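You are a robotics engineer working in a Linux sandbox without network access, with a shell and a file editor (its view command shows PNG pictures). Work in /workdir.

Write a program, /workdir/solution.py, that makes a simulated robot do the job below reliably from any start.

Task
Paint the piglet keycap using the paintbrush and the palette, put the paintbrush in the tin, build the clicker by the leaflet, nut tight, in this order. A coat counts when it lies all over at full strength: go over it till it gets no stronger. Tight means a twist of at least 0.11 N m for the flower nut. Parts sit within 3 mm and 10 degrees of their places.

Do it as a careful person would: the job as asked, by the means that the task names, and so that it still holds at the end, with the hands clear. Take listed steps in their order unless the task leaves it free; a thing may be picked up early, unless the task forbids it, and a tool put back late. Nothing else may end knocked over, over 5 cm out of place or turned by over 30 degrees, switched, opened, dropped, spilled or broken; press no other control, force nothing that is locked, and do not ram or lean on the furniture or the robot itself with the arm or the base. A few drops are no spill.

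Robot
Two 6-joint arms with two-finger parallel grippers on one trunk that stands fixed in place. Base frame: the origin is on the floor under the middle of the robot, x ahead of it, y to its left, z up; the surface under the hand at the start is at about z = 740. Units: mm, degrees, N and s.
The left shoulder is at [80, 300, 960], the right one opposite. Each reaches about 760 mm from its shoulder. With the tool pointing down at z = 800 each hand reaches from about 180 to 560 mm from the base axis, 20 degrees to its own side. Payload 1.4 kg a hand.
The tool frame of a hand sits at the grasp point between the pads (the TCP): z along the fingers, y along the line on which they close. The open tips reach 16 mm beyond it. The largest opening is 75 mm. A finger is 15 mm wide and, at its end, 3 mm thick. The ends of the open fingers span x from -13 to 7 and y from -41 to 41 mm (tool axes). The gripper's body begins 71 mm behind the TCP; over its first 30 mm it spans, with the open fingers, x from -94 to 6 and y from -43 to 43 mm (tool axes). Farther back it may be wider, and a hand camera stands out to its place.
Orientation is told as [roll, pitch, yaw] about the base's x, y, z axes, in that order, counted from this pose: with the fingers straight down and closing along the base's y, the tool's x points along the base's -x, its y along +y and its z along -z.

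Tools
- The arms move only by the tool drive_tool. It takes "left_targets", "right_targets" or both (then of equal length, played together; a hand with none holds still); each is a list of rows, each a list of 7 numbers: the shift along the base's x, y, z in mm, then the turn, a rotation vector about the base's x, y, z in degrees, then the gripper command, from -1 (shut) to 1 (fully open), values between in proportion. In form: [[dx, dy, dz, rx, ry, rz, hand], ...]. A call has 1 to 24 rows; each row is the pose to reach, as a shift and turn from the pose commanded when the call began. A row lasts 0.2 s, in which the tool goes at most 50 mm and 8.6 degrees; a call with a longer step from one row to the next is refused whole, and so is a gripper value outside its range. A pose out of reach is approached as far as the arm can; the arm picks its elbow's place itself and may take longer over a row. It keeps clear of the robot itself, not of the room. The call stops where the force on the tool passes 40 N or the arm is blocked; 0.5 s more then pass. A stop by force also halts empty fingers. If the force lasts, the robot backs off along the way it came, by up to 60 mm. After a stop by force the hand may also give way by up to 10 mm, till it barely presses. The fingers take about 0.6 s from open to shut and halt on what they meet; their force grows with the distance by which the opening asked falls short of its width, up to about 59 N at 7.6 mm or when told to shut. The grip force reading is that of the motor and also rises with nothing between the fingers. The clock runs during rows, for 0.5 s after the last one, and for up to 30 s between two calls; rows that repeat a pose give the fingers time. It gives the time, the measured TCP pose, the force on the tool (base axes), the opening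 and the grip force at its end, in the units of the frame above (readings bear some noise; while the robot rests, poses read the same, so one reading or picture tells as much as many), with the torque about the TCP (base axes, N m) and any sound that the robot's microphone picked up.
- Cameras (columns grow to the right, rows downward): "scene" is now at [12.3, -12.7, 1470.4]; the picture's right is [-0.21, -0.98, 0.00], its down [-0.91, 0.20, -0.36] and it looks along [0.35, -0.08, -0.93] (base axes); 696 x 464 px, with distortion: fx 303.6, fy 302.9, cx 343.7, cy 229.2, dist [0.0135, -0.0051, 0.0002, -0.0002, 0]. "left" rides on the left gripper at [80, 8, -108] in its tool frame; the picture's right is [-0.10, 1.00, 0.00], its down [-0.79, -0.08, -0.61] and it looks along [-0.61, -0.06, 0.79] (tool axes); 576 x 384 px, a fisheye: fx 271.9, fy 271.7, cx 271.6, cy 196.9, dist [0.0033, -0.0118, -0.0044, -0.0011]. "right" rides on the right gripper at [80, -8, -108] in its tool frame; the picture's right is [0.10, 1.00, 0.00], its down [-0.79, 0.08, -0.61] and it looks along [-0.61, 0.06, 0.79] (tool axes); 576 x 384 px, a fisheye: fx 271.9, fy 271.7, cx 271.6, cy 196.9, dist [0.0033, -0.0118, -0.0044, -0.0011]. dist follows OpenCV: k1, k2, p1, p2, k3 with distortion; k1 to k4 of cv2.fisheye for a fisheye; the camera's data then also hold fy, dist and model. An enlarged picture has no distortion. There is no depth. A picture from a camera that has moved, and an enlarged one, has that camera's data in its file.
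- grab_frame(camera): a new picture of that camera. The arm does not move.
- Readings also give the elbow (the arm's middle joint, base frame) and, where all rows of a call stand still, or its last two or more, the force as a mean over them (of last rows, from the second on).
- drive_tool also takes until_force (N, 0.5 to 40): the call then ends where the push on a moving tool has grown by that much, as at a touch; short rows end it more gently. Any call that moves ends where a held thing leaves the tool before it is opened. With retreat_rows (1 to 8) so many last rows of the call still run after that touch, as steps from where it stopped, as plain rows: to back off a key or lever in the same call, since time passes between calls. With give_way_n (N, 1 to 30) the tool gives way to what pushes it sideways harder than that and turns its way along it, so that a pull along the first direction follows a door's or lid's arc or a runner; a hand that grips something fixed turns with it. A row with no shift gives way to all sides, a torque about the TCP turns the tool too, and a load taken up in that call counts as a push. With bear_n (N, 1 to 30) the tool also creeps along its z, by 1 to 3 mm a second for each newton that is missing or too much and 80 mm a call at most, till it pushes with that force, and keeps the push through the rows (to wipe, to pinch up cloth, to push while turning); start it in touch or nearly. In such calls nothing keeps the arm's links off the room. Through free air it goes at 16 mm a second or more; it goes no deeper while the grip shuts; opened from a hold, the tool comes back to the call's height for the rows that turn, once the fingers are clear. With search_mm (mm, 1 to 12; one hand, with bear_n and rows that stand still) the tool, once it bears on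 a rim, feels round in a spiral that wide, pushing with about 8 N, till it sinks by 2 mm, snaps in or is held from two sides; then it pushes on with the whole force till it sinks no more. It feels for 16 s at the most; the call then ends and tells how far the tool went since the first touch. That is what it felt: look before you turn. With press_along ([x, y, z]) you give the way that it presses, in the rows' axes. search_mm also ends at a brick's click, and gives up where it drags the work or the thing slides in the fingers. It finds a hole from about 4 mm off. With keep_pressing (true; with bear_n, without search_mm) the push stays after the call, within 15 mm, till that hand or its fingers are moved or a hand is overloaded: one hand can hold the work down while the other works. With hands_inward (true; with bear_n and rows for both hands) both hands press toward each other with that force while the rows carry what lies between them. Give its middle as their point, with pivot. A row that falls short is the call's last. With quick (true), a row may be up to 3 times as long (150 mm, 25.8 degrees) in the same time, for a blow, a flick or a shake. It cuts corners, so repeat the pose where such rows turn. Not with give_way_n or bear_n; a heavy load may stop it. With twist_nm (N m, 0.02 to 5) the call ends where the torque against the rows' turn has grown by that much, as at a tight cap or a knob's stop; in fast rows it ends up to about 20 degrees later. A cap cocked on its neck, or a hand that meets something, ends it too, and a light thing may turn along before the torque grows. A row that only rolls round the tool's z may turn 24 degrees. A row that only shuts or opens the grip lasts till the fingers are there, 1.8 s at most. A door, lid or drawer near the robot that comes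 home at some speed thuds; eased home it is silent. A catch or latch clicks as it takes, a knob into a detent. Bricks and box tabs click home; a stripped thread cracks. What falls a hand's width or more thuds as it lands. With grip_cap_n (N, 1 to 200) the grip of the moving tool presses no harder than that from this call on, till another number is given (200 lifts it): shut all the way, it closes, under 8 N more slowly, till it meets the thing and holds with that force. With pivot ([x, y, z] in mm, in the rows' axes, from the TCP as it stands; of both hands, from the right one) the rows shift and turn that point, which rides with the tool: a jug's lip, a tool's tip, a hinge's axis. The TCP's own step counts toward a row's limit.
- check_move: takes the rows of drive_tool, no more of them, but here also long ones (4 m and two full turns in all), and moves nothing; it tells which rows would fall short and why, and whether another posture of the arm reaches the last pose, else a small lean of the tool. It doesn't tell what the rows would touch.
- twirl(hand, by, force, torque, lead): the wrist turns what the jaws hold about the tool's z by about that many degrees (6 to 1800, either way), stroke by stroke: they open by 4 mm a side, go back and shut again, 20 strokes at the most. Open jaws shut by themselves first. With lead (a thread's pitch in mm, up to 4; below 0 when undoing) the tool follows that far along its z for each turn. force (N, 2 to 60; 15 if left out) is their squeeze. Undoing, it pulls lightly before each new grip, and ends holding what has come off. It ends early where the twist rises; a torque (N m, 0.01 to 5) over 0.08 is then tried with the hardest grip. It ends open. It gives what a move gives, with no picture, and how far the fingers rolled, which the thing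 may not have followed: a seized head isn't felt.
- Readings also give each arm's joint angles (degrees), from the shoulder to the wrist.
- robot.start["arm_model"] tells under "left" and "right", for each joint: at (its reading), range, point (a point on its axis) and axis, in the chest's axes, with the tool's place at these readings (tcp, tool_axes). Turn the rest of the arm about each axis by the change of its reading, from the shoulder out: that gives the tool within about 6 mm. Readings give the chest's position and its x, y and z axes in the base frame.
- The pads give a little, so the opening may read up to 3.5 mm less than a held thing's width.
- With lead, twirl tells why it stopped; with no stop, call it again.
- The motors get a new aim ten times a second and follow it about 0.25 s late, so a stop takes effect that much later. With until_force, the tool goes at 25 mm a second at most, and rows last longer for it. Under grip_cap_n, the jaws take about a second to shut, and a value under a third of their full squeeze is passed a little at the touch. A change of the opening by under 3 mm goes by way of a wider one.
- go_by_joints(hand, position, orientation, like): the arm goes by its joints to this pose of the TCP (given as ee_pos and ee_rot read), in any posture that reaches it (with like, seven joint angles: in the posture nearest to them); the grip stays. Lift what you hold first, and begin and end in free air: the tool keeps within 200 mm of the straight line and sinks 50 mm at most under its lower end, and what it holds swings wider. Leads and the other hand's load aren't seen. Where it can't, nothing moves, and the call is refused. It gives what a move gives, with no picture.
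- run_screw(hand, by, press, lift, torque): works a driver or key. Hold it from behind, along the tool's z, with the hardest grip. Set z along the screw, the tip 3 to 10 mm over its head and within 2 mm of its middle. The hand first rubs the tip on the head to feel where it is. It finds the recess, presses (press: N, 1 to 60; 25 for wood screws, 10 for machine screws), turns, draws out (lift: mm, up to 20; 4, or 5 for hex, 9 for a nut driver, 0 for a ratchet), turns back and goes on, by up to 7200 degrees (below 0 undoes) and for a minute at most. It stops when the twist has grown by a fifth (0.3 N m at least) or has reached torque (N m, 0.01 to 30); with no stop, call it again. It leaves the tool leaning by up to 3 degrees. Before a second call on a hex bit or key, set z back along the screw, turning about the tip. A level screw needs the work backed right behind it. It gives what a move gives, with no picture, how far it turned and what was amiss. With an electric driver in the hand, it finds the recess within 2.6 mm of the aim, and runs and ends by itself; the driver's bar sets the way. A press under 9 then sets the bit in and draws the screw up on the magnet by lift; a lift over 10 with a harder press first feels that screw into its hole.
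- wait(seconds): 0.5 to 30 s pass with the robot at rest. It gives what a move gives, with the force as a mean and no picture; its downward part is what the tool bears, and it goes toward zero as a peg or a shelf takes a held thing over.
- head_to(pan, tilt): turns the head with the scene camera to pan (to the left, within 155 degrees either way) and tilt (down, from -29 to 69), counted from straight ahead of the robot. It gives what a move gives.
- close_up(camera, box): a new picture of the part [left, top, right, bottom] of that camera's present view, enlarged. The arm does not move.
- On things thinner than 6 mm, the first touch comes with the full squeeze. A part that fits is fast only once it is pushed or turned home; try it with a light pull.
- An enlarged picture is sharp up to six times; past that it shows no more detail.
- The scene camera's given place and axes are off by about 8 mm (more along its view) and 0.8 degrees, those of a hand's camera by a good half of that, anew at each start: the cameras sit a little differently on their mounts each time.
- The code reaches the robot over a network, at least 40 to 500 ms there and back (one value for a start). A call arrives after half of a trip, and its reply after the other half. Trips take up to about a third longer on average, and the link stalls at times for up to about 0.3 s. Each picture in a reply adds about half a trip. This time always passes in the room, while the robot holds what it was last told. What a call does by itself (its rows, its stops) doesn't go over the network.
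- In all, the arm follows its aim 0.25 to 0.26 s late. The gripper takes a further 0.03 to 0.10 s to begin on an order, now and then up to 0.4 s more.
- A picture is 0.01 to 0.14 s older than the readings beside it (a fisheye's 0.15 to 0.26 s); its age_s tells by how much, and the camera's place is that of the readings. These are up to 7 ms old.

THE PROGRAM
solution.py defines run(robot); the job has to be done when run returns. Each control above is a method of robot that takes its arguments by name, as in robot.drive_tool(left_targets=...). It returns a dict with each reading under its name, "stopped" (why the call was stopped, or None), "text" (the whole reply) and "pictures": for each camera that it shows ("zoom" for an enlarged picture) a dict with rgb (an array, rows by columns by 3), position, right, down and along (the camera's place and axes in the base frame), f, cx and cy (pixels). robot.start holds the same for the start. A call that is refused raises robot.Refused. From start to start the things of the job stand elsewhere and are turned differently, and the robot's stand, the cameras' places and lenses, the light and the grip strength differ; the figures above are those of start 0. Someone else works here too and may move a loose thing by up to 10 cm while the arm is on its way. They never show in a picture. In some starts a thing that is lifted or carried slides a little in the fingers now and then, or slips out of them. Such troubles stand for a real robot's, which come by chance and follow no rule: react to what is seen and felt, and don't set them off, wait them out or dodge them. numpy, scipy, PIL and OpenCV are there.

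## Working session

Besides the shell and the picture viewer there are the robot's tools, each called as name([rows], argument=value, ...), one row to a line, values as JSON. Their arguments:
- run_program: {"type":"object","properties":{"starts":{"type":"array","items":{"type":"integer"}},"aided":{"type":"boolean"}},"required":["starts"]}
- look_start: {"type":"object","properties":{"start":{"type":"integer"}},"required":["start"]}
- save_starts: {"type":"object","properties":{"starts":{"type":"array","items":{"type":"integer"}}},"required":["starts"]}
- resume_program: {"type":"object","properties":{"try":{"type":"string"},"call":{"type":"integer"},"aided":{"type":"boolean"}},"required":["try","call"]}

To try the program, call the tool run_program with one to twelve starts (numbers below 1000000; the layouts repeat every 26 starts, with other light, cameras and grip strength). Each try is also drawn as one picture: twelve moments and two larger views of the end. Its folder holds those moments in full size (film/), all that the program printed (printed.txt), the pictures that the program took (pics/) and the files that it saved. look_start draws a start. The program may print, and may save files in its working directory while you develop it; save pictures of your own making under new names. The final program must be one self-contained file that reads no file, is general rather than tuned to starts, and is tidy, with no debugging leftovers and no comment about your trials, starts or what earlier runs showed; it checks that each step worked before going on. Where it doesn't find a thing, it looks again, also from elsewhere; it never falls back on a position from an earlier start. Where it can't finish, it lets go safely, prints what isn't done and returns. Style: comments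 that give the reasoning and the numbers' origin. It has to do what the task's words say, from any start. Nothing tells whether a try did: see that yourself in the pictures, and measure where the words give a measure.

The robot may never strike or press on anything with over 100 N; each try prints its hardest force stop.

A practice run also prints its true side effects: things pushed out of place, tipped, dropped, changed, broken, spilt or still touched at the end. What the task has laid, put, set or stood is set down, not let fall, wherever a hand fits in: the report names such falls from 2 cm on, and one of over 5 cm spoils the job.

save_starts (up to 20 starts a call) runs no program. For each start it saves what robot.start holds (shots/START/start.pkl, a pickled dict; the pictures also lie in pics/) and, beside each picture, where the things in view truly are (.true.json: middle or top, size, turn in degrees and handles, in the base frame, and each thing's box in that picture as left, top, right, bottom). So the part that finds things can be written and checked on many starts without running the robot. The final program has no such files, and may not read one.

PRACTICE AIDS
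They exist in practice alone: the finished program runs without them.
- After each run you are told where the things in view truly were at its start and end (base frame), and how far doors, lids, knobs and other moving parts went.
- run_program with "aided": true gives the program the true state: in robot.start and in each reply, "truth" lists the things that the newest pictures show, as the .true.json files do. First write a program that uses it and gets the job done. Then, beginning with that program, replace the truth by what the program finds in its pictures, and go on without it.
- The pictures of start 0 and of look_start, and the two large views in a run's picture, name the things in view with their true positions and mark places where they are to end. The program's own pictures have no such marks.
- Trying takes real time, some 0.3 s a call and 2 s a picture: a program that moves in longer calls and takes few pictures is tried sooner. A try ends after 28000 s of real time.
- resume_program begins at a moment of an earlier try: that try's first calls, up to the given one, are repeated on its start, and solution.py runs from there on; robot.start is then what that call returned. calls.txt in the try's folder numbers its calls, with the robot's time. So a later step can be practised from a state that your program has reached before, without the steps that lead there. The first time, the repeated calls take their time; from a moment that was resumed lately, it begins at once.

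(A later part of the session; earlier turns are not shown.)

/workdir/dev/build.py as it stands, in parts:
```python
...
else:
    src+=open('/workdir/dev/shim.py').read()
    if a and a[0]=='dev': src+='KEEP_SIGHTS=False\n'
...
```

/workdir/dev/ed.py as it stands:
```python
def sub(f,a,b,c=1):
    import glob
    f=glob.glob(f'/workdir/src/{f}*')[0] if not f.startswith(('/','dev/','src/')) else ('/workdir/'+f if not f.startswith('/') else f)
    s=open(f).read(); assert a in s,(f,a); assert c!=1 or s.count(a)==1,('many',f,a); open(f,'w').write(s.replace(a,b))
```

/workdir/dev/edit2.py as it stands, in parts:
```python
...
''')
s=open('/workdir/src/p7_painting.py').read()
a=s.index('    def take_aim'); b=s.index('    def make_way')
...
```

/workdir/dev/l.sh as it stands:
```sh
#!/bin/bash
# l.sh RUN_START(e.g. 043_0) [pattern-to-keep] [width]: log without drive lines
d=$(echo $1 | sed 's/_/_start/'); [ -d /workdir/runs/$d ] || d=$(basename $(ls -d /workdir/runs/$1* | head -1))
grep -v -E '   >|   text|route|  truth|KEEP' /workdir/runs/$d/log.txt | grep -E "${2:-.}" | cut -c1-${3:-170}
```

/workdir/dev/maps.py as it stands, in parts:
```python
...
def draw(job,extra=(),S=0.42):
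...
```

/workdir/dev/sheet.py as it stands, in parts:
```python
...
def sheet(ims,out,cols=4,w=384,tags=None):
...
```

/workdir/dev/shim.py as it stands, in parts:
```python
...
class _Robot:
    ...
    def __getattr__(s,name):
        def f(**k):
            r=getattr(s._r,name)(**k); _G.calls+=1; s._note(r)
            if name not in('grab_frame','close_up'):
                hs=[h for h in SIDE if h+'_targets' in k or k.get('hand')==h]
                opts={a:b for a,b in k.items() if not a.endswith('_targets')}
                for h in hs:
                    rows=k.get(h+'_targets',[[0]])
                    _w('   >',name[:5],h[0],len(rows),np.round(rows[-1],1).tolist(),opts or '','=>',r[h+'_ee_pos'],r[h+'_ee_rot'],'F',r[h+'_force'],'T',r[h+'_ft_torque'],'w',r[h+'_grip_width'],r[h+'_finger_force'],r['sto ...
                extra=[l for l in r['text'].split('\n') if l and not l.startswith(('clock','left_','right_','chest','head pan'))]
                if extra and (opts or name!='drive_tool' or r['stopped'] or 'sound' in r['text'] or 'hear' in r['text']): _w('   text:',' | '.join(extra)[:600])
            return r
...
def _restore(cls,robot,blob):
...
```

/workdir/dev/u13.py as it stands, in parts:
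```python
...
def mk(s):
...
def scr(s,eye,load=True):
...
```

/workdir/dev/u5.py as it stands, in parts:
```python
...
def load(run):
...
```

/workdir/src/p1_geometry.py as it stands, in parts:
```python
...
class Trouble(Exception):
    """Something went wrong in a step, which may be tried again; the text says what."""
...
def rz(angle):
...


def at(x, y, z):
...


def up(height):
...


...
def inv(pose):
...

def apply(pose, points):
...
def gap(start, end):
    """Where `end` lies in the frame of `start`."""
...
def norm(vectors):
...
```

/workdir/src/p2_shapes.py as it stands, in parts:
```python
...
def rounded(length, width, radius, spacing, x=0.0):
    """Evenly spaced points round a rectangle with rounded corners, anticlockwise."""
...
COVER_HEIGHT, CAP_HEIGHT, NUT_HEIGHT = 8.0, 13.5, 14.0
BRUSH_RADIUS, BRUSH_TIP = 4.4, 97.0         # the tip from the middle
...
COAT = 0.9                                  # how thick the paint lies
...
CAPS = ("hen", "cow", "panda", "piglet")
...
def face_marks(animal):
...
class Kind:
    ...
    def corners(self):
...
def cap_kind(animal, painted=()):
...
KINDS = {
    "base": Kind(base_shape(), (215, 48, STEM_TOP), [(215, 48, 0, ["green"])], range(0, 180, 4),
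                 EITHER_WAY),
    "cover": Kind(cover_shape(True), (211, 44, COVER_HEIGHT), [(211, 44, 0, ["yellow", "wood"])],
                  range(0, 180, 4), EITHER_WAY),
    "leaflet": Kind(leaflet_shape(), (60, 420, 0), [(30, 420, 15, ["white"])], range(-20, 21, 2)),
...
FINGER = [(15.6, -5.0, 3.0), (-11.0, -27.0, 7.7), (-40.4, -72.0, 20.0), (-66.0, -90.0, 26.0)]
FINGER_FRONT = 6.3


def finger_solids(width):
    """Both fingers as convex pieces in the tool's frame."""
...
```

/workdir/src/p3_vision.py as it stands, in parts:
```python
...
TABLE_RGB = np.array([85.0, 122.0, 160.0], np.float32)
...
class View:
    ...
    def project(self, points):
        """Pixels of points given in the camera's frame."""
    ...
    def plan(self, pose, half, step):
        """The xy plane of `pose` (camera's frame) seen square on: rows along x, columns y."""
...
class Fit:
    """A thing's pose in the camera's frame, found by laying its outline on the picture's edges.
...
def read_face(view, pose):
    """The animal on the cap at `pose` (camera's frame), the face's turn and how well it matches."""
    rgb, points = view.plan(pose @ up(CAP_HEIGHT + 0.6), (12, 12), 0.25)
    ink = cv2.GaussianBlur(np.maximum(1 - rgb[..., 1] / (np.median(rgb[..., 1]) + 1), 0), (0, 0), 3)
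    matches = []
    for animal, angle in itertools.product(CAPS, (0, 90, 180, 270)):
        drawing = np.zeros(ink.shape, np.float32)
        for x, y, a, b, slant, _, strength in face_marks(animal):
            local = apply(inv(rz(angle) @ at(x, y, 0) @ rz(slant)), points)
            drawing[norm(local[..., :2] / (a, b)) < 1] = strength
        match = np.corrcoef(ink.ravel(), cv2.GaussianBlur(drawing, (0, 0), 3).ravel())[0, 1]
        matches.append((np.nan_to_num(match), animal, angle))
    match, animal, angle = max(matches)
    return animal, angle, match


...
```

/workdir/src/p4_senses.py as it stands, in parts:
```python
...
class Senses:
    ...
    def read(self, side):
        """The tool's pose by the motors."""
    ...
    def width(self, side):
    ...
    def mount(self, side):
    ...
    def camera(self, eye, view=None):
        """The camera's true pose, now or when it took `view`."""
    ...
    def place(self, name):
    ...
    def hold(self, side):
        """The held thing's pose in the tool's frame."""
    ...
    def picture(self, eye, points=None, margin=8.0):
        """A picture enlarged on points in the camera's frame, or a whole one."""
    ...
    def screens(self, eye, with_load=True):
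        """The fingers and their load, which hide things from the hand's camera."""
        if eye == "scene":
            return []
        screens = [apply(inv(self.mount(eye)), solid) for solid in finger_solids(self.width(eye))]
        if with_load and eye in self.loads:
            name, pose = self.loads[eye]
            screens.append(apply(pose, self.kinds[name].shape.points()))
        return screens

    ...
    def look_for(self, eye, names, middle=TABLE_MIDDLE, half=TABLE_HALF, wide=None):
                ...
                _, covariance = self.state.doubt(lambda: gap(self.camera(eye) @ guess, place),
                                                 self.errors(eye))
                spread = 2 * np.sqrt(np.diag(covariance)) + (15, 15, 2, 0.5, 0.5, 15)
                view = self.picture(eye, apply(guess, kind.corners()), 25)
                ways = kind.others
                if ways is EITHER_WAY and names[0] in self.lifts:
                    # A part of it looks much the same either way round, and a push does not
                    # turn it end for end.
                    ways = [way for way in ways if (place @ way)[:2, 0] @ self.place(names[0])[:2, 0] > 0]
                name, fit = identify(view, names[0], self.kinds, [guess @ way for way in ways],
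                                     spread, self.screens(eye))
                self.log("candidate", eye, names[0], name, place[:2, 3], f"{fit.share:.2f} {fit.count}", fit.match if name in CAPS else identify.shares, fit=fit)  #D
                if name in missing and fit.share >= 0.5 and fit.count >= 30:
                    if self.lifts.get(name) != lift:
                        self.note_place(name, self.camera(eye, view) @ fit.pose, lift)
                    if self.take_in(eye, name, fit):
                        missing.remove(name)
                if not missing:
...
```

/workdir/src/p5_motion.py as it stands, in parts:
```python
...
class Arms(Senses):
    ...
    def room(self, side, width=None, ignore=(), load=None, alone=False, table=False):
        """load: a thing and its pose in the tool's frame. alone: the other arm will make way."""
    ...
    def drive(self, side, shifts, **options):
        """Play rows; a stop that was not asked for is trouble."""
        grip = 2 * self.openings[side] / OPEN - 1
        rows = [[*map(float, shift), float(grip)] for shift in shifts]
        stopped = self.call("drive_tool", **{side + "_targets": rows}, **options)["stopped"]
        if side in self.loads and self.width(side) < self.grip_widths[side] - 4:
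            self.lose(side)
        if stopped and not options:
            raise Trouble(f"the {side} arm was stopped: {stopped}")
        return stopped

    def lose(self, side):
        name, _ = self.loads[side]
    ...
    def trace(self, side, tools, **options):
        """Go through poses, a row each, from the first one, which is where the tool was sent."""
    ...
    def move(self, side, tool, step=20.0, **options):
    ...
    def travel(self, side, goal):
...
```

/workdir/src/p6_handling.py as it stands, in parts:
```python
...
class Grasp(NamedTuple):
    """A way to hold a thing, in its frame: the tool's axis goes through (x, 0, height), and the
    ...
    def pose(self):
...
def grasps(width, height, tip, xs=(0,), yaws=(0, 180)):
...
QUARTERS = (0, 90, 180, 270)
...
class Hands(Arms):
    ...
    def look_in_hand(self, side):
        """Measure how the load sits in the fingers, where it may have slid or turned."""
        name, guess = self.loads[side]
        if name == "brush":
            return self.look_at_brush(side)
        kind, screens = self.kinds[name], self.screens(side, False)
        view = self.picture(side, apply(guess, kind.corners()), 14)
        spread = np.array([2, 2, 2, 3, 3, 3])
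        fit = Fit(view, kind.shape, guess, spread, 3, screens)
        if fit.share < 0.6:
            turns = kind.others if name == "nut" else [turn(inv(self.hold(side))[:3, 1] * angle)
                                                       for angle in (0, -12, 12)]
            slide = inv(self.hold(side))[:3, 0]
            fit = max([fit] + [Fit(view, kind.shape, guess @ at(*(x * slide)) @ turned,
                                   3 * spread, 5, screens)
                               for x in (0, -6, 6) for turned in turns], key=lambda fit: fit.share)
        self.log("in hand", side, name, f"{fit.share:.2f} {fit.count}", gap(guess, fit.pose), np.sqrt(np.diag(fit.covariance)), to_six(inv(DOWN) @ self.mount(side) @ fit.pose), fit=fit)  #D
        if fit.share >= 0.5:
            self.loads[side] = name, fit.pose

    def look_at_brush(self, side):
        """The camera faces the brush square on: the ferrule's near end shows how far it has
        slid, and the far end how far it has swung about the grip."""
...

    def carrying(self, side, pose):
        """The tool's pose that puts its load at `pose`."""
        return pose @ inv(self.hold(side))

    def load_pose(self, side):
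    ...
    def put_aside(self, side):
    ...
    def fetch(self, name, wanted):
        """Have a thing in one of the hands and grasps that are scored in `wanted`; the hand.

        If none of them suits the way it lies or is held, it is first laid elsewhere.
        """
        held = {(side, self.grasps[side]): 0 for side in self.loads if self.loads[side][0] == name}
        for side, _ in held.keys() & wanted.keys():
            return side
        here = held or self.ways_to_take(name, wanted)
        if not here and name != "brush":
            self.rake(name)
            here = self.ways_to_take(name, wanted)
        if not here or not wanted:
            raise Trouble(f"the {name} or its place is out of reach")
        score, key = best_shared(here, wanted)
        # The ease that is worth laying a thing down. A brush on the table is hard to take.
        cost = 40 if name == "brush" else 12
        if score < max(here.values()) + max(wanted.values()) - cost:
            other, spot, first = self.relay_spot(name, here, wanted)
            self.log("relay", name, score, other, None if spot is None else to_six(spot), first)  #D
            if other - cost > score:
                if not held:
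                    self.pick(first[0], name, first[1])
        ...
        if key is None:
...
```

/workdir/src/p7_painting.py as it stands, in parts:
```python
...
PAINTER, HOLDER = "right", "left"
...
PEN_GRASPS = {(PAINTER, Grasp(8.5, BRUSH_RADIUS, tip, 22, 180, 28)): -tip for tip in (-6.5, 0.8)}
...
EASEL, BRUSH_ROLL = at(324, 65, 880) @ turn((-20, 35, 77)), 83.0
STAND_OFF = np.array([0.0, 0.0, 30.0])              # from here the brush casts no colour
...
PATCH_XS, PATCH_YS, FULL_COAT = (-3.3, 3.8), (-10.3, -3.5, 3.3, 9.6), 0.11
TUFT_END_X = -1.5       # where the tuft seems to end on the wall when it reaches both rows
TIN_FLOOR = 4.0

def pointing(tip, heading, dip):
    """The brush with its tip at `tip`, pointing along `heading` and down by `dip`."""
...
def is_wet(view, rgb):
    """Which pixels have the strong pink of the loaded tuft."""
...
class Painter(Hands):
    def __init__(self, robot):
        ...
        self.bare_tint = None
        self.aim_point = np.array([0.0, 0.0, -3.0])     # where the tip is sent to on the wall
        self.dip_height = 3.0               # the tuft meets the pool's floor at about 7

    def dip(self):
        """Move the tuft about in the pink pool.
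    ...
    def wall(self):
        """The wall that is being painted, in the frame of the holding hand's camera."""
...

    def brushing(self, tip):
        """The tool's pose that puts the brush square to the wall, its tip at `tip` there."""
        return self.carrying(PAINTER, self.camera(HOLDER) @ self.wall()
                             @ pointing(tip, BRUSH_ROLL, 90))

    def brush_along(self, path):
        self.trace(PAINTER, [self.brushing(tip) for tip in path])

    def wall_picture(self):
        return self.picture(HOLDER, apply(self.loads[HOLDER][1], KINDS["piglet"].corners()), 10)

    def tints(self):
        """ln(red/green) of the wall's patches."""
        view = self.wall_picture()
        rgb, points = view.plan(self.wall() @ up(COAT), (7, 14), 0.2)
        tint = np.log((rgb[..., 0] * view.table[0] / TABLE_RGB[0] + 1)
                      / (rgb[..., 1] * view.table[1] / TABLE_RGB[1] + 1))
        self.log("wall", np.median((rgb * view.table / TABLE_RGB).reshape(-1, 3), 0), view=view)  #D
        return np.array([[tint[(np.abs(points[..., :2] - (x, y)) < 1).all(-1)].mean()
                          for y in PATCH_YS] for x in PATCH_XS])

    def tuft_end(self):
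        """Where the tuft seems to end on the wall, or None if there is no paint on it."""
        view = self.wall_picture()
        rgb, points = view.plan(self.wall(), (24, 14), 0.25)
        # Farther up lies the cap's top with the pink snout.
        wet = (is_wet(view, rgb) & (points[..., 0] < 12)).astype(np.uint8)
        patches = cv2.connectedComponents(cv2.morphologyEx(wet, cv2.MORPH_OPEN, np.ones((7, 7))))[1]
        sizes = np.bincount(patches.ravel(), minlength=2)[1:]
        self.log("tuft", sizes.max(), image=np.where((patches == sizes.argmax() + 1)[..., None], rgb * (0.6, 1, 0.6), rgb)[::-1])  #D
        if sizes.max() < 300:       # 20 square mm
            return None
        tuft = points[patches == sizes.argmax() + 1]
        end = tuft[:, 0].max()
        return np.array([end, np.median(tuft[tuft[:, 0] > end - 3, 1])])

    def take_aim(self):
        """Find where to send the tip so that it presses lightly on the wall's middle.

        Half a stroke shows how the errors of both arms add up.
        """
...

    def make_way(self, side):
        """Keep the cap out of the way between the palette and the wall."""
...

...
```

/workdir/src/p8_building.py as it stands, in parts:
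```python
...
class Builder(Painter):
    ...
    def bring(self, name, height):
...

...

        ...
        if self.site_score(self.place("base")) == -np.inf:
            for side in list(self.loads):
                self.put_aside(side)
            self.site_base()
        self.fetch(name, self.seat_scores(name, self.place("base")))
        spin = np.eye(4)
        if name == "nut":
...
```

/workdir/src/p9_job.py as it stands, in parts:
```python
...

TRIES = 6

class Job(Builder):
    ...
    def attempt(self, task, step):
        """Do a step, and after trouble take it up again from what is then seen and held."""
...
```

```bash
cd /workdir/dev; cat > u15.py <<'EOF'
from u13 import *
def rf(view,pose,mode):
    rgb, points = view.plan(pose @ up(CAP_HEIGHT + 0.6), (12, 12), 0.25)
    g=rgb[...,1]
    B=lambda im,s:cv2.GaussianBlur(im,(0,0),s)
    if mode=='old': ink=B(np.maximum(1-g/(np.median(g)+1),0),3); flt=lambda d:B(d,3)
    elif mode=='dog': l=-np.log(g+25); ink=B(l,3)-B(l,12); flt=lambda d:B(d,3)-B(d,12)
    elif mode=='dog8': l=-np.log(g+25); ink=B(l,3)-B(l,8); flt=lambda d:B(d,3)-B(d,8)
    elif mode=='close':
        k=cv2.getStructuringElement(cv2.MORPH_ELLIPSE,(37,37)); bg=cv2.morphologyEx(B(g,2),cv2.MORPH_CLOSE,k)
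        ink=B(np.maximum(1-g/(bg+1),0),3); flt=lambda d:B(d,3)
    elif mode=='closedog':
        k=cv2.getStructuringElement(cv2.MORPH_ELLIPSE,(37,37)); bg=cv2.morphologyEx(B(g,2),cv2.MORPH_CLOSE,k)
        l=np.maximum(1-g/(bg+1),0); ink=B(l,3)-B(l,16); flt=lambda d:B(d,3)-B(d,16)
    M=[]
    for animal, angle in itertools.product(CAPS, (0, 90, 180, 270)):
        drawing = np.zeros(ink.shape, np.float32)
        for x, y, a, b, slant, _, strength in face_marks(animal):
            local = apply(inv(rz(angle) @ at(x, y, 0) @ rz(slant)), points)
            drawing[norm(local[..., :2] / (a, b)) < 1] = strength
        M.append((np.nan_to_num(np.corrcoef(ink.ravel(), flt(drawing).ravel())[0, 1]),animal,angle))
    return M,rgb
modes=['old','dog','dog8','close','closedog']; R=[];ims=[]
for f in sorted(glob.glob('/workdir/runs/043_*/sights.pkl')):
  for s in pickle.load(open(f,'rb')):
    a=s['a']
    if s['pose'] is None or a[0] not in('see','not there') or a[2] not in CAPS: continue
    row=[]
    for m in modes:
        M,rgb=rf(mk(s),s['pose'],m)
        own=[x[0] for x in M if x[1:]==(a[2],0)][0]; oth=max(x[0] for x in M if x[1:]!=(a[2],0)); row+=[own,own-oth]
    R.append((f.split('/')[-2],s['n'],a,row)); ims.append(rgb)
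A=np.array([r[3] for r in R]); print(len(R))
ok=np.array([r[2][0]=='see' for r in R])
print(modes); print(np.percentile(A[ok],[0,2,10,50],axis=0))
w=[i for i in np.argsort(A[:,1])[:24]]
for i in w: print(R[i][:3],np.array(R[i][3]))
sheet([np.ascontiguousarray(np.clip(ims[i],0,255).astype(np.uint8)[:,:,::-1]) for i in w],'/workdir/view/a.png',8,150,[str(R[i][1]) for i in w])
EOF
OMP_NUM_THREADS=1 python3 u15.py
```

```text
114
['old', 'dog', 'dog8', 'close', 'closedog']
[[0.63 0.05 0.69 0.22 0.66 0.16 0.64 0.17 0.71 0.29]
 [0.71 0.09 0.71 0.3  0.68 0.23 0.71 0.28 0.73 0.36]
 [0.77 0.35 0.76 0.38 0.74 0.32 0.8  0.37 0.79 0.47]
 [0.9  0.47 0.85 0.49 0.84 0.45 0.89 0.5  0.89 0.54]]
('043_start0', 77, ('not there', 'left', 'piglet')) [ 0.42 -0.13  0.66  0.29  0.66  0.26  0.75  0.41  0.73  0.38]
('043_start0', 65, ('not there', 'left', 'piglet')) [ 0.42 -0.13  0.66  0.29  0.66  0.26  0.75  0.41  0.73  0.38]
('043_start0', 103, ('not there', 'left', 'piglet')) [ 0.43 -0.11  0.66  0.29  0.67  0.26  0.74  0.41  0.73  0.4 ]
('043_start0', 90, ('not there', 'left', 'piglet')) [ 0.43 -0.11  0.66  0.3   0.66  0.26  0.75  0.42  0.73  0.39]
('043_start0', 116, ('not there', 'left', 'piglet')) [ 0.46 -0.05  0.67  0.32  0.66  0.27  0.76  0.44  0.74  0.39]
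('043_start0', 53, ('not there', 'left', 'piglet')) [ 0.47 -0.04  0.67  0.32  0.66  0.27  0.77  0.46  0.74  0.4 ]
('043_start21', 119, ('see', 'left', 'piglet')) [0.71 0.05 0.83 0.4  0.82 0.33 0.85 0.39 0.85 0.45]
('043_start10', 109, ('see', 'left', 'piglet')) [0.63 0.07 0.71 0.25 0.68 0.19 0.64 0.17 0.72 0.32]
('043_start21', 120, ('see', 'left', 'piglet')) [0.66 0.07 0.77 0.31 0.77 0.24 0.7  0.24 0.77 0.36]
('043_start0', 115, ('see', 'left', 'piglet')) [0.74 0.17 0.76 0.45 0.75 0.39 0.8  0.46 0.81 0.52]
('043_start0', 89, ('see', 'left', 'piglet')) [0.74 0.17 0.76 0.44 0.75 0.39 0.8  0.46 0.81 0.52]
('043_start0', 76, ('see', 'left', 'piglet')) [0.77 0.24 0.77 0.46 0.76 0.4  0.81 0.48 0.82 0.53]
('043_start0', 64, ('see', 'left', 'piglet')) [0.77 0.26 0.76 0.46 0.75 0.4  0.8  0.44 0.81 0.52]
('043_start0', 102, ('see', 'left', 'piglet')) [0.78 0.28 0.77 0.47 0.76 0.4  0.81 0.46 0.81 0.52]
('043_start10', 223, ('see', 'left', 'piglet')) [0.82 0.29 0.88 0.53 0.87 0.47 0.87 0.52 0.9  0.6 ]
('043_start15', 115, ('see', 'left', 'piglet')) [0.74 0.33 0.71 0.22 0.7  0.16 0.7  0.28 0.71 0.29]
('043_start3', 18, ('see', 'scene', 'panda')) [0.96 0.34 0.94 0.5  0.92 0.53 0.96 0.34 0.95 0.49]
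('043_start21', 48, ('see', 'left', 'piglet')) [0.86 0.35 0.81 0.44 0.79 0.39 0.85 0.37 0.85 0.49]
('043_start15', 18, ('see', 'scene', 'panda')) [0.97 0.35 0.95 0.51 0.93 0.54 0.97 0.35 0.96 0.52]
('043_start0', 52, ('see', 'left', 'piglet')) [0.73 0.36 0.77 0.49 0.76 0.41 0.84 0.52 0.84 0.56]
('043_start0', 22, ('see', 'scene', 'panda')) [0.98 0.37 0.96 0.53 0.94 0.55 0.98 0.38 0.97 0.55]
('043_start21', 216, ('see', 'left', 'panda')) [0.95 0.38 0.94 0.51 0.92 0.56 0.97 0.43 0.96 0.53]
('043_start15', 114, ('see', 'left', 'piglet')) [0.8  0.38 0.75 0.3  0.74 0.23 0.77 0.34 0.77 0.38]
('043_start21', 82, ('see', 'left', 'piglet')) [0.82 0.39 0.85 0.52 0.84 0.43 0.88 0.5  0.89 0.58]
```

View /workdir/view/a.png

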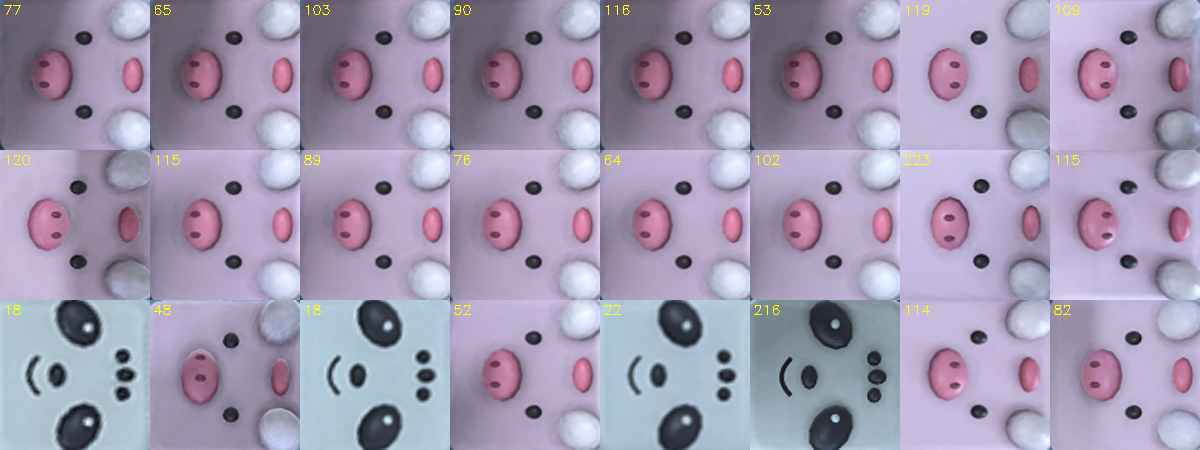

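```bash
cd /workdir/dev; cp -r ../src ../src_bak_0010; cat > edit4.py <<'EOF'
from ed import sub
# 1 faces
sub('p3','''    rgb, points = view.plan(pose @ up(CAP_HEIGHT + 0.6), (12, 12), 0.25)
    ink = cv2.GaussianBlur(np.maximum(1 - rgb[..., 1] / (np.median(rgb[..., 1]) + 1), 0), (0, 0), 3)
    matches = []
''','''    def details(picture):
        return (cv2.GaussianBlur(picture, (0, 0), 3) - cv2.GaussianBlur(picture, (0, 0), 16)).ravel()

    rgb, points = view.plan(pose @ up(CAP_HEIGHT + 0.6), (12, 12), 0.25)
    # A mark is darker than what lies round it, and no wider than 9 mm; a shadow is wider.
    ground = cv2.morphologyEx(cv2.GaussianBlur(rgb[..., 1], (0, 0), 2), cv2.MORPH_CLOSE,
                              cv2.getStructuringElement(cv2.MORPH_ELLIPSE, (37, 37)))
    ink, matches = details(np.maximum(1 - rgb[..., 1] / (ground + 1), 0)), []
''')
sub('p3','''        drawing = np.zeros(ink.shape, np.float32)
''','''        drawing = np.zeros(ground.shape, np.float32)
''')
sub('p3','''        match = np.corrcoef(ink.ravel(), cv2.GaussianBlur(drawing, (0, 0), 3).ravel())[0, 1]
        matches.append((np.nan_to_num(match), animal, angle))
''','''        matches.append((np.nan_to_num(np.corrcoef(ink, details(drawing))[0, 1]), animal, angle))
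''')
# 2 body screen
sub('p2','''FINGER_FRONT = 6.3
''','''FINGER_FRONT = 6.3
GRIPPER_BODY = np.vstack([rounded(100, 86, 43, 15, -44) + (0, 0, z) for z in (-71, -101)])
''')
sub('p4','''        """The fingers and their load, which hide things from the hand's camera."""
        if eye == "scene":
            return []
        screens = [apply(inv(self.mount(eye)), solid) for solid in finger_solids(self.width(eye))]
''','''        """The gripper and its load, which hide things from the hand's camera."""
        if eye == "scene":
            return []
        screens = [apply(inv(self.mount(eye)), solid)
                   for solid in [GRIPPER_BODY, *finger_solids(self.width(eye))]]
''')
sub('p4','''                    ways = [way for way in ways if (place @ way)[:2, 0] @ self.place(names[0])[:2, 0] > 0]
''','''                    heading = self.place(names[0])[:2, 0]
                    ways = [way for way in ways if (place @ way)[:2, 0] @ heading > 0]
''')
EOF
PYTHONPATH=. python3 edit4.py; sed -i 's/for so in finger_solids(s\[.widths.\]\[eye\])\]/for so in [GRIPPER_BODY]+finger_solids(s["widths"][eye])]/' u13.py
cat > u16.py <<'EOF'
from u13 import *
S=pickle.load(open('/workdir/runs/043_start3/sights.pkl','rb')); ims=[]
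for s in S:
    a=s['a']
    if s['pose'] is None or a[0]!='not there' or a[2] not in('brush','cover','palette'): continue
    v=mk(s); f=Fit(v,KINDS[a[2]].shape,s['pose'],np.array((3,3,3,1,1,3)),3,scr(s,a[1]))
    print(s['n'],a,round(f.share,2),f.count); im=draw(f)
    for p in scr(s,a[1])[:1]: cv2.polylines(im,[cv2.convexHull(np.clip(v.project(p),-9000,9000).astype(np.int32))],True,(0,0,255),1)
    ims.append(im)
sheet(ims[:6],'/workdir/view/a.png',3,480,['']*6)
# false faces
for fn in sorted(glob.glob('/workdir/runs/043_*/sights.pkl')):
  out=[]
  for s in pickle.load(open(fn,'rb')):
    a=s['a']
    if s['pose'] is not None and a[0]=='candidate' and a[2] in CAPS: out.append(read_face(mk(s),s['pose'])[2])
  print(np.sort(out))
EOF
OMP_NUM_THREADS=1 python3 u16.py; grep -n "reach" ../runs/043_start3/calls.txt | head -3; sed -n 1,3p ../runs/043_start3/calls.txt
```

```text
34 ('not there', 'left', 'palette') 0.55 63
37 ('not there', 'left', 'palette') 0.52 66
60 ('not there', 'right', 'brush') 0.59 96
66 ('not there', 'right', 'brush') 0.58 94
[0.05 0.05 0.06 0.06 0.07 0.08 0.08 0.08 0.09 0.1  0.1  0.1  0.1  0.11 0.13 0.13 0.13 0.15 0.18 0.26 0.3  0.31 0.36 0.41 0.43 0.44 0.44 0.45 0.46 0.5  0.74 0.75 0.76 0.76 0.76 0.76 0.9  0.9  0.9
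 0.91 0.91 0.91 0.91 0.91 0.91 0.91 0.91 0.91 0.94 0.94 0.94 0.94 0.94 0.94 0.96 0.96 0.96 0.97 0.97]
[0.96 0.96 0.96 0.97]
[0.96 0.96 0.96 0.97]
[0.94 0.94 0.95 0.95]
[0.92 0.95 0.95 0.96]
[0.95 0.95 0.96 0.96]
1 3.1 s drive_tool
2 4.3 s head_to
3 4.6 s grab_frame
```

View /workdir/view/a.png

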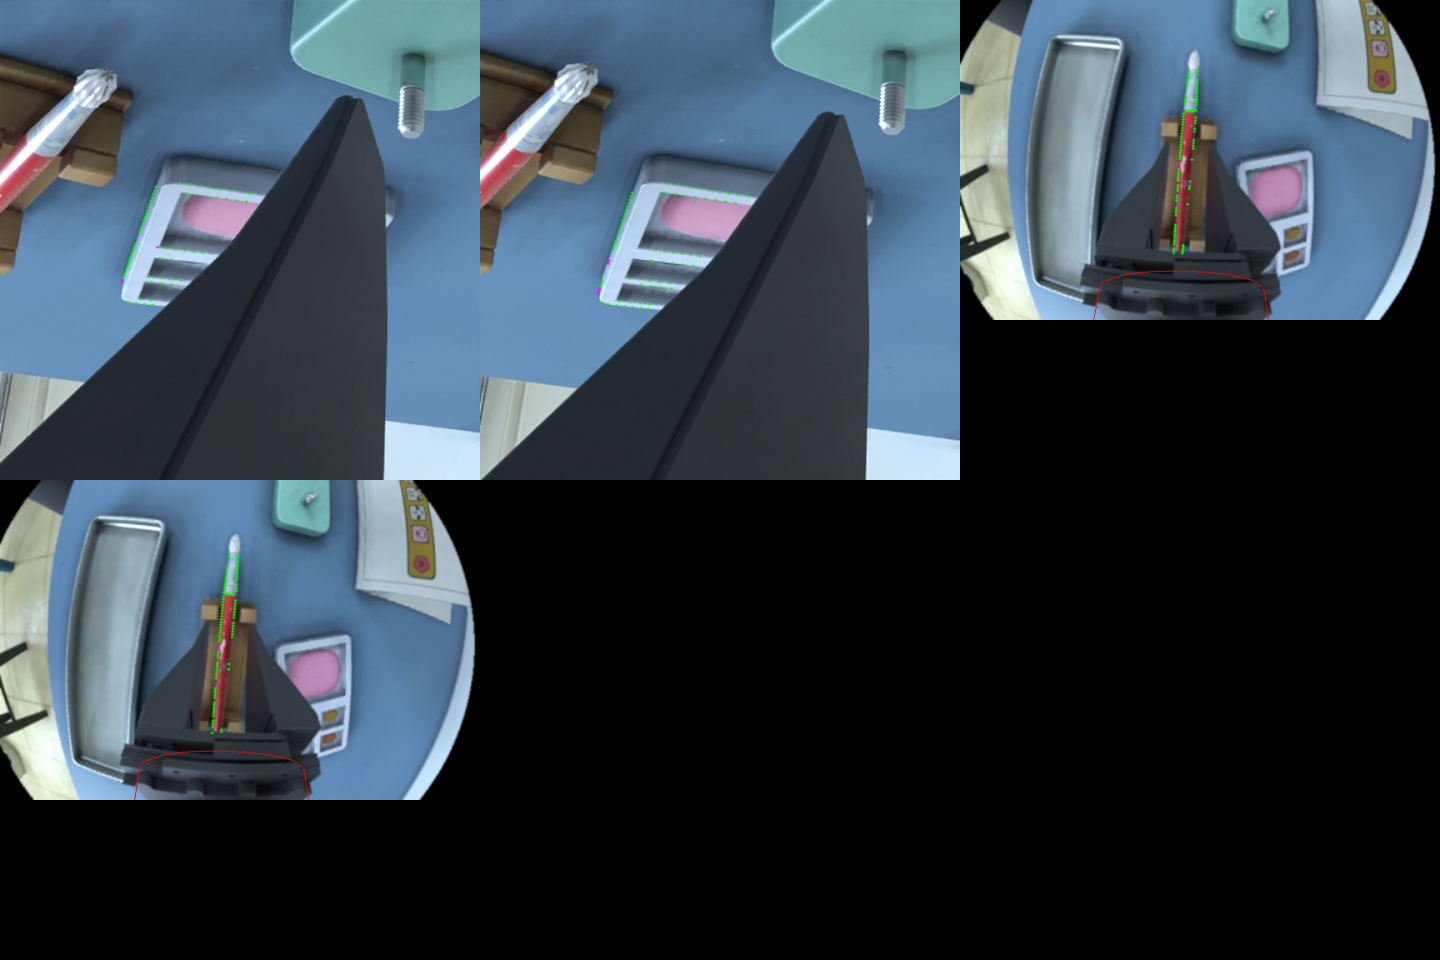

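```bash
cd /workdir; grep -n -B8 -A3 "out of reach, appr" runs/043_start3/log.txt | cut -c1-330; dev/l.sh 043_3 'in hand|TROUBLE' 170 | head -60
```

```text
542-[360 790] wall [148.   130.   148.95] #148
543-[360 790] coat [-1.5  -0.63 -3.91] [ 55 163 171  75] [213 203 193 192] 2 
544-[361 792]    > drive r 23 [0.0, 0.0, 0.0, 0.0, 0.0, 0.0, -1.0]  => [341.7, 134.8, 860.0] [75.6, -37.2, -91.7] F [-5.0, -12.5, 8.4] T [0.08, -0.14, -0.15] w 7.70 52.90 
545-[362 794]    > drive r 23 [0.0, 0.0, 0.0, 0.0, 0.0, 0.0, -1.0]  => [350.6, 155.3, 852.7] [78.7, -41.1, -94.6] F [-6.9, -19.7, 10.0] T [0.05, -0.25, -0.29] w 8.10 53.10 
546-[363 794] wall [143.17 126.34 145.58] #149
547-[363 794] coat [-2.5  -0.63 -5.41] [ 52 163 169 161] [213 209 202 192] 3 
548-[364 797]    > drive r 23 [0.0, 0.0, 0.0, 0.0, 0.0, 0.0, -1.0]  => [358.9, 177.1, 844.8] [82.3, -46.1, -98.0] F [-9.1, -19.4, 10.8] T [-0.04, -0.23, -0.39] w 8.10 52.80 
549-[365 798]    > drive r 23 [0.0, 0.0, 0.0, 0.0, 0.0, 0.0, -1.0]  => [361.9, 170.8, 836.3] [84.0, -50.8, -100.1] F [-0.3, 7.4, -3.6] T [-0.04, -0.01, -0.04] w 7.80 53.00 stopped in row 2 (right hand): the force on the tool passed its limit at 40 N (the readings are from after the stop); the commanded pose is now the measured o
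550:[365 798]    text: right hand out of reach, approached as far as the arm can: row 2 (row 2: the arm would meet the robot's body; short by 9.0 mm and 0.0 degrees) | right joints allow a turn about the tool's z of: [10.0, -70.0] | stops so far: 1, the hardest at 40 N | stopped in row 2 (right hand): the force on the tool passe
551-[365 798] TROUBLE paint the piglet's second wall the right arm was stopped: stopped in row 2 (right hand): the force on the tool passed its limit at 40 N (the readings are from after the stop); the commanded pose is now the measured one 
552-[365 798] STEP paint the piglet's second wall 
553-[365 798] easiest right 17.00 [ 568.75 -420.22  823.58  -63.8    36.84  106.19] 
[64 79] in hand right piglet 0.77 108 [-0.09 -2.13  0.07 -0.1  -0.85 -0.88] [0.07 0.13 0.1  0.17 0.3  0.31] [ -4.21   0.09 -17.38 -12.63  11.12 -90.19] #53
[66 81] in hand right piglet 0.78 111 [ 0.03 -0.17  0.1  -0.27 -0.06 -0.1 ] [0.07 0.14 0.11 0.17 0.32 0.34] [ -4.35   0.07 -17.24 -12.89  11.27 -90.27] #54
[84 114] in hand left piglet 0.85 121 [0.09 1.29 0.61 0.04 0.06 0.27] [0.07 0.12 0.1  0.12 0.24 0.27] [ -4.31   0.09 -18.89  11.79  11.83  89.71] #58
[94 127] TROUBLE paint the piglet's first wall the brush is not where it was 
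[105 141] TROUBLE paint the piglet's first wall the brush is not where it was 
[119 165] brush in hand [-0.59 -0.03] -0.60 29.00 -13.86 0.74 [66.35 -0.   41.51] #73
[122 170] brush in hand [-0.2  -0.01] -0.20 26.80 -12.21 1.02 [66.2  -0.   41.32] #75
[130 188] in hand left piglet 0.94 133 [-0.04 -0.68 -1.37 -2.07  0.12 -0.1 ] [0.08 0.12 0.11 0.14 0.29 0.3 ] [ -4.01   0.04 -20.39  10.07  10.3   89.77] #76
[132 193] brush in hand [0.19 0.09] 0.20 30.20 -10.99 7.18 [66.32 -0.   41.52] #77
[166 293] in hand left piglet 0.86 123 [-0.03 -0.66 -0.6  -0.13 -0.29  0.11] [0.06 0.11 0.1  0.13 0.24 0.24] [ -3.5    0.01 -21.12  10.2    9.97  89.85] #88
[181 318] in hand left piglet 0.86 121 [-0.31  0.13  0.37  0.48  0.56  0.32] [0.13 0.07 0.1  0.27 0.15 0.29] [ -2.79   0.13 -19.27   0.52  15.56   0.25] #92
[185 324] brush in hand [1.74 2.17] 2.00 31.20 -12.74 7.05 [66.58  0.01 44.95] #94
[192 339] in hand left piglet 0.86 121 [-0.24  0.07  0.26 -0.04 -0.11  0.09] [0.15 0.08 0.12 0.32 0.19 0.34] [ -2.95   0.2  -18.95   0.5   15.44   0.35] #95
[194 344] brush in hand [ 0.5  -0.91] 0.40 30.80 -12.30 8.16 [67.54  0.01 44.13] #96
[259 543] TROUBLE paint the piglet's second wall the coat has stopped short of full strength 
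[263 551] brush in hand [ 0.63 -5.03] -0.20 31.80 -12.03 6.95 [70.65  0.   38.31] #119
[272 570] in hand left piglet 0.79 110 [ 0.04 -0.01  0.07 -0.21 -0.01  0.03] [0.17 0.08 0.13 0.32 0.19 0.35] [ -2.89   0.18 -18.9    0.29  15.43   0.41] #120
[274 575] brush in hand [-0.01 -1.04] -0.20 30.20 -10.93 7.78 [71.11  0.   37.02] #121
[300 653] TROUBLE paint the piglet's second wall the coat has stopped short of full strength 
[304 661] brush in hand [ 2.31 -4.22] 1.40 33.00 -11.66 7.60 [74.95  0.   32.45] #131
[310 674] in hand left piglet 0.79 110 [ 0.87 -0.06 -1.69 -0.07 -0.71  0.11] [0.19 0.1  0.15 0.37 0.21 0.37] [ -2.5    0.14 -20.77   0.24  14.72   0.53] #132
[312 678] brush in hand [ 0.06 -1.11] -0.20 30.20 -12.11 8.95 [75.38  0.   31.06] #133
[332 741] TROUBLE paint the piglet's second wall the coat has stopped short of full strength 
[336 749] brush in hand [ 0.36 -4.16] -0.80 30.60 -10.33 7.20 [76.88 -0.05 25.83] #141
[342 762] in hand left piglet 0.78 108 [ 1.09  0.   -2.8   0.15 -0.09 -0.16] [0.19 0.09 0.16 0.36 0.2  0.36] [ -2.16   0.16 -23.75   0.37  14.63   0.34] #142
[344 767] brush in hand [ 1.33 -1.08] 1.00 31.40 -10.30 8.42 [78.41 -0.05 24.72] #143
[365 798] TROUBLE paint the piglet's second wall the right arm was stopped: stopped in row 2 (right hand): the force on the tool passed its limit at 40 N (the readings ar
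[369 807] brush in hand [ 0.13 -4.88] -1.60 30.00 -10.11 7.17 [79.21 -0.07 18.41] #151
[377 823] in hand left piglet 0.78 109 [ 0.   -0.   -0.   -0.19  0.13 -0.1 ] [0.19 0.09 0.15 0.36 0.2  0.36] [ -2.16   0.16 -23.75   0.17  14.76   0.27] #152
[379 828] brush in hand [ 0.54 -2.32] -0.40 30.40 -10.17 7.66 [79.9  -0.07 15.43] #153
[383 833] TROUBLE paint the piglet's second wall no paint is to be seen on the brush 
[387 841] brush in hand [ 0.27 -1.09] -0.20 30.20 -9.42 6.78 [80.24 -0.09 14.11] #156
[395 858] in hand left piglet 0.75 104 [-0.03  0.02  0.03  0.15 -0.1   0.11] [0.19 0.09 0.15 0.35 0.19 0.36] [ -2.18   0.18 -23.71   0.33  14.66   0.36] #157
[398 865] brush in hand [ 0.15 -1.62] -0.60 30.00 -10.16 7.32 [80.39 -0.09 11.99] #158
[402 870] TROUBLE paint the piglet's second wall no paint is to be seen on the brush 
[405 878] brush in hand [ 0.29 -0.99] -0.20 30.20 -13.25 8.24 [80.65 -0.09 10.7 ] #160
[412 890] in hand left piglet 0.68 95 [ 0.38 -0.09 -0.39 -0.14  0.07 -0.29] [0.23 0.09 0.19 0.32 0.17 0.33] [ -1.92   0.09 -24.18   0.15  14.72   0.08] #162
```

```bash
cd /workdir/dev; cat > edit5.py <<'EOF'
from ed import sub
import re
sub('p2','''GRIPPER_BODY = np.vstack([rounded(100, 86, 43, 15, -44) + (0, 0, z) for z in (-71, -101)])
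''','''GRIPPER_BODY = np.vstack([rounded(100, 86, 10, 15, -44) + (0, 0, z) for z in (-64, -101)])
''')
sub('p5','''        if stopped and not options:
            raise Trouble(f"the {side} arm was stopped: {stopped}")
''','''        if stopped and not options:
            raise Trouble(f"the {side} arm was stopped: {stopped}")
        if "out of reach" in self.reading["text"]:      # the rows after that one are left out
            raise Trouble(f"the {side} arm has come to the end of its reach")
''')
sub('dev/shim.py',"or 'sound' in r['text']","or 'reach' in r['text'] or 'sound' in r['text']")
# in hand
sub('p6','''        """Measure how the load sits in the fingers, where it may have slid or turned."""
''','''        """Measure how the load sits in the fingers, where it may have slid; the picture."""
''')
sub('p6','''            self.loads[side] = name, fit.pose

''','''            self.loads[side] = name, fit.pose
        return view

''')
sub('p6','''    def carrying(self, side, pose):
''','''    def is_loose(self, side):
        """Whether the load has slid or turned so far that it had better be taken anew."""
        slip = gap(inv(self.grasps[side].pose()), self.hold(side))
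        if self.loads[side][0] == "brush":
            return abs(slip[0]) > 15 or norm(slip[3:]) > 15
        return slip[2] < -5 or norm(slip[3:5]) > 12

    def carrying(self, side, pose):
''')
sub('p6','''        held = {(side, self.grasps[side]): 0 for side in self.loads if self.loads[side][0] == name}
''','''        for side in list(self.loads):
            if self.loads[side][0] == name and self.is_loose(side):
                self.put_aside(side)
        held = {(side, self.grasps[side]): 0 for side in self.loads if self.loads[side][0] == name}
''')
sub('p9','TRIES = 6','TRIES = 8')
# painter
f='/workdir/src/p7_painting.py'; s=open(f).read()
a=s.index('    def brushing(self, tip):'); b=s.index('    def make_way(self, side):')
s=s[:a]+'''    def brushing(self, tip):
        """The tool's pose that puts the brush's tip at `tip` on the wall.

        The hand is turned as if the brush had not swung in it, since its joints have little room.
        """
        brush = self.camera(HOLDER) @ self.wall() @ pointing(tip, BRUSH_ROLL, 90)
        tool = brush @ self.grasps[PAINTER].pose()
        return at(*(apply(brush, TIP) - apply(tool @ self.hold(PAINTER), TIP))) @ tool

    def brush_along(self, path):
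        tools = [self.brush_sent] + [self.brushing(tip) for tip in path]
        self.trace(PAINTER, tools)
        self.brush_sent = tools[-1]

    def tints(self):
        """ln(red/green) of the wall's patches."""
        view = self.look_in_hand(HOLDER)
        rgb, points = view.plan(self.wall() @ up(COAT), (7, 14), 0.2)
        tint = np.log((rgb[..., 0] * view.table[0] / TABLE_RGB[0] + 1)
                      / (rgb[..., 1] * view.table[1] / TABLE_RGB[1] + 1))
        return np.array([[tint[(np.abs(points[..., :2] - (x, y)) < 1).all(-1)].mean()
                          for y in PATCH_YS] for x in PATCH_XS])

    def find_tuft(self):
        """Where the tuft bears on the wall, or None if there is no paint on it."""
        view = self.picture(HOLDER, apply(self.loads[HOLDER][1], KINDS["piglet"].corners()), 14)
        rgb, points = view.plan(self.wall(), (24, 22), 0.25)
        # Farther up lies the cap's top with the pink snout.
        wet = (is_wet(view, rgb) & (points[..., 0] < 12)).astype(np.uint8)
        patches = cv2.connectedComponents(cv2.morphologyEx(wet, cv2.MORPH_OPEN, np.ones((7, 7))))[1]
        sizes = np.bincount(patches.ravel(), minlength=2)[1:]
        self.log("tuft", sizes.max(), image=np.where((patches == sizes.argmax() + 1)[..., None], rgb * (0.6, 1, 0.6), rgb)[::-1])  #D
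        if sizes.max() < 300:       # 20 square mm
            return None
        # The camera sees the tuft from behind, and its end is bent over by 1.5 mm.
        tuft = points[patches == sizes.argmax() + 1]
        end = tuft[:, 0].max()
        return np.array([end + 1.5, np.median(tuft[tuft[:, 0] > end - 3, 1])])

    def scrub(self, x, y, returns):
        """Stroke along the wall to (x, y), and so many times back and there again.

        The errors of both arms add up to some mm, and through the joints' play they differ
        between the two ways. So each way has its lead, which is corrected by where the tuft is
        seen at the end. Gives how far off it was.
        """
        way = int(np.sign(y))
        end = (x, y, 0) + self.leads[way]
        back = (x, y - way * STROKE, 0) + self.leads[-way]
        landing = [(end + back) / 2 + (0, 0, z) for z in (16, 7, 0)]
        self.brush_along(landing + [end, end] + returns * [back, back, end, end])
        tip = apply(inv(self.camera(HOLDER) @ self.wall()) @ self.load_pose(PAINTER), TIP)
        tuft = self.find_tuft()
        self.brush_along([end + (0, 0, 15), STAND_OFF, STAND_OFF])
        self.log("scrub", x, y, "cmd", end, "tip", tip, "tuft", tuft)  #D
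        if tuft is None:
            self.dip_height = max(self.dip_height - 2, -3)
            raise Trouble("no paint is to be seen on the brush")
        # In the air the tip trails by up to 3 mm; a lag of 6.5 mm is a push of about 2 N.
        on_wall = (np.abs(tuft) < (7, 14)).all()
        miss = np.r_[np.clip((x, y) - tuft, -8, 8), on_wall * (max(tip[2] - 6.5, -16) - end[2])]
        self.leads[way] += miss * (0.8, 0.8, 1)
        self.leads[-way] += miss * (0.2, 0.2, 1)
        return norm(miss)

    def take_aim(self):
        """Short strokes in the wall's middle, till they end where they should either way."""
        misses = []
        for way in 4 * (1, -1):
            misses.append(self.scrub(0, 6 * way, 0))
            if len(misses) > 1 and max(misses[-2:]) < 3:
                break

    def coat_wall(self):
        """Go over the wall, half by half, till neither gets stronger; whether it is then full."""
        coat, idle, way = np.zeros((2, 4)), 0, -1
        for _ in range(30):
            # With the sheen, full patches have 0.87 of the median or more; the others 0.7 at most.
            share = 0.78 if idle < 4 else 0.7
            thin = coat < max(share * np.median(coat), FULL_COAT)
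            if idle > (7 if thin.any() else 1):
                break
            halves = {-1: thin[:, :2], 1: thin[:, 2:]}
            way = way if halves[way].any() and not halves[-way].any() else -way
            lower, upper = halves[way].any(1).astype(int)
            self.scrub(2.0 * (upper - lower), way * STROKE_END, 4)
            seen = self.tints() - self.bare_tint
            idle = 0 if (seen - coat).max() > 0.015 else idle + 1
            coat = np.maximum(coat, seen)
            self.log("coat", *np.round(1000 * seen).astype(int), idle)  #D
        return not thin.any()

    def paint_wall(self):
        self.fetch("piglet", {(HOLDER, Grasp(29, 7, 2, 0, yaw, -15)): 0 for yaw in self.bare_walls})
        self.fetch("brush", PEN_GRASPS)
        self.make_way(HOLDER)
        self.dip()
        yaw = self.grasps[HOLDER].yaw
        self.travel(HOLDER, self.carrying(HOLDER, EASEL @ rz(-yaw)))
        self.look_in_hand(HOLDER)
        self.travel(PAINTER, self.brushing(2 * STAND_OFF))
        self.look_in_hand(PAINTER)
        self.brush_sent = self.brushing(STAND_OFF)
        self.move(PAINTER, self.brush_sent, 8.0)
        if self.bare_tint is None:
            self.bare_tint = self.tints()
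        self.take_aim()
        full = self.coat_wall()
        self.brush_along([STAND_OFF * share for share in (1.5, 2, 2.5, 2.5)])
        if not full:
            self.dip_height = max(self.dip_height - 1, -3)
            raise Trouble("the coat has stopped short of full strength")
        self.bare_walls.remove(yaw)
        self.kinds["piglet"] = cap_kind("piglet", set(QUARTERS) - self.bare_walls)

'''+s[b:]
open(f,'w').write(s)
sub('p7','''TUFT_END_X = -1.5       # where the tuft seems to end on the wall when it reaches both rows
''','''# The tuft paints what lies within 6 mm of it, and only while it slides: some 140 mm for a patch.
# Beyond the wall's end it would catch on the way back, so the strokes stay within the wall.
STROKE, STROKE_END = 16.0, 11.0
TIP = (BRUSH_TIP, 0, BRUSH_RADIUS)
''')
sub('p7','''        self.aim_point = np.array([0.0, 0.0, -3.0])     # where the tip is sent to on the wall
''','''        self.brush_sent = None
        # For each way along the wall, how far ahead of the tuft the brush must be sent.
        self.leads = {1: np.array([7.0, 1.0, -3.0]), -1: np.array([3.0, -5.5, -3.0])}
''')
EOF
PYTHONPATH=. python3 edit5.py; cd ..; cat > dev/x28.py <<'EOF'

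def experiment(robot):
    job=_restore(Job,robot,BLOB); job.leads={1: np.array([7.0, 1.0, -3.0]), -1: np.array([3.0, -5.5, -3.0])}
    steps=list(job.steps())[-15:]
    while len(steps)>12 and job.attempt(*steps[0]):
        del steps[0]; job.done(steps)
EOF
python3 dev/build.py dev/x28.py runs/043_start5/keep_15.pkl
```

```text
2285 lines
```

resume_program(try="043_start5", call=51, aided=true)

```text
start 5: the program ran to its end; ended at 547 s after 268 calls; force stops 0; side effects: ck piglet is still touched; ck brush is still touched; ck brush does not stay where it was left; picture: runs/048_start5/film.png
truly, at the start (base frame, mm): paintbrush middle [372.0, -278.0, 762.0], turned 0.0 degrees; piglet keycap middle [279.0, -13.0, 747.0], turned 9.0 degrees; palette middle [459.0, -279.0, 745.0], turned -91.0 degrees; tin top [281.0, -339.0, 744.0], turned -91.0 degrees; clicker base middle [469.0, -83.0, 759.0], turned 89.0 degrees; clicker cover middle [524.0, 248.0, 744.0], turned -110.0 degrees; flower nut middle [327.0, 358.0, 747.0], turned 71.0 degrees; hen keycap middle [303.0, 181.0, 747.0], turned -12.0 degrees; cow keycap middle [423.0, 168.0, 747.0], turned -74.0 degrees; panda keycap middle [298.0, 127.0, 747.0], turned 141.0 degrees; brush rest middle [372.0, -283.0, 752.0], turned -90.0 degrees; tin middle [281.0, -339.0, 749.0], turned -91.0 degrees; first switch stem middle [468.0, -161.0, 774.0], slid to -0.0 (shut 0.0, open 3.0); second switch stem middle [468.0, -123.0, 774.0], slid to -0.0 (shut 0.0, open 3.0); third switch stem middle [469.0, -85.0, 774.0], slid to -0.0 (shut 0.0, open 3.0); fourth switch stem middle [470.0, -47.0, 774.0], slid to -0.0 (shut 0.0, open 3.0)
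truly, at the end (base frame, mm): paintbrush middle [326.0, -53.0, 966.0], turned 71.0 degrees; piglet keycap middle [339.0, 61.0, 889.0], turned 166.0 degrees; palette middle [460.0, -279.0, 745.0], turned -91.0 degrees; tin top [281.0, -339.0, 744.0], turned -91.0 degrees; clicker base middle [469.0, -83.0, 759.0], turned 89.0 degrees; clicker cover middle [524.0, 248.0, 744.0], turned -110.0 degrees; flower nut middle [327.0, 358.0, 747.0], turned 71.0 degrees; hen keycap middle [303.0, 181.0, 747.0], turned -12.0 degrees; cow keycap middle [423.0, 168.0, 747.0], turned -74.0 degrees; panda keycap middle [298.0, 127.0, 747.0], turned 141.0 degrees; fourth switch stem middle [470.0, -47.0, 774.0], slid to -0.0 (shut 0.0, open 3.0); third switch stem middle [469.0, -85.0, 774.0], slid to -0.0 (shut 0.0, open 3.0); second switch stem middle [468.0, -123.0, 774.0], slid to -0.0 (shut 0.0, open 3.0); first switch stem middle [468.0, -161.0, 774.0], slid to -0.0 (shut 0.0, open 3.0); leaflet middle [618.0, -106.0, 873.0], turned -89.0 degrees; brush rest middle [372.0, -283.0, 752.0], turned -90.0 degrees
truly, parts that move: first switch stem slides from 0 (shut) to 3 (open) mm: -0 at the start, -0 to -0 on the way, -0 at the end; second switch stem slides from 0 (shut) to 3 (open) mm: -0 at the start, -0 to -0 on the way, -0 at the end; third switch stem slides from 0 (shut) to 3 (open) mm: -0 at the start, -0 to -0 on the way, -0 at the end; fourth switch stem slides from 0 (shut) to 3 (open) mm: -0 at the start, -0 to -0 on the way, -0 at the end
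paint the piglet's first wall: no paint is to be seen on the brush
paint the piglet's first wall: no paint is to be seen on the brush
paint the piglet's first wall: no paint is to be seen on the brush
paint the piglet's first wall: no paint is to be seen on the brush
paint the piglet's first wall: no paint is to be seen on the brush
paint the piglet's first wall: no paint is to be seen on the brush
paint the piglet's first wall: no paint is to be seen on the brush
paint the piglet's first wall: no paint is to be seen on the brush
```

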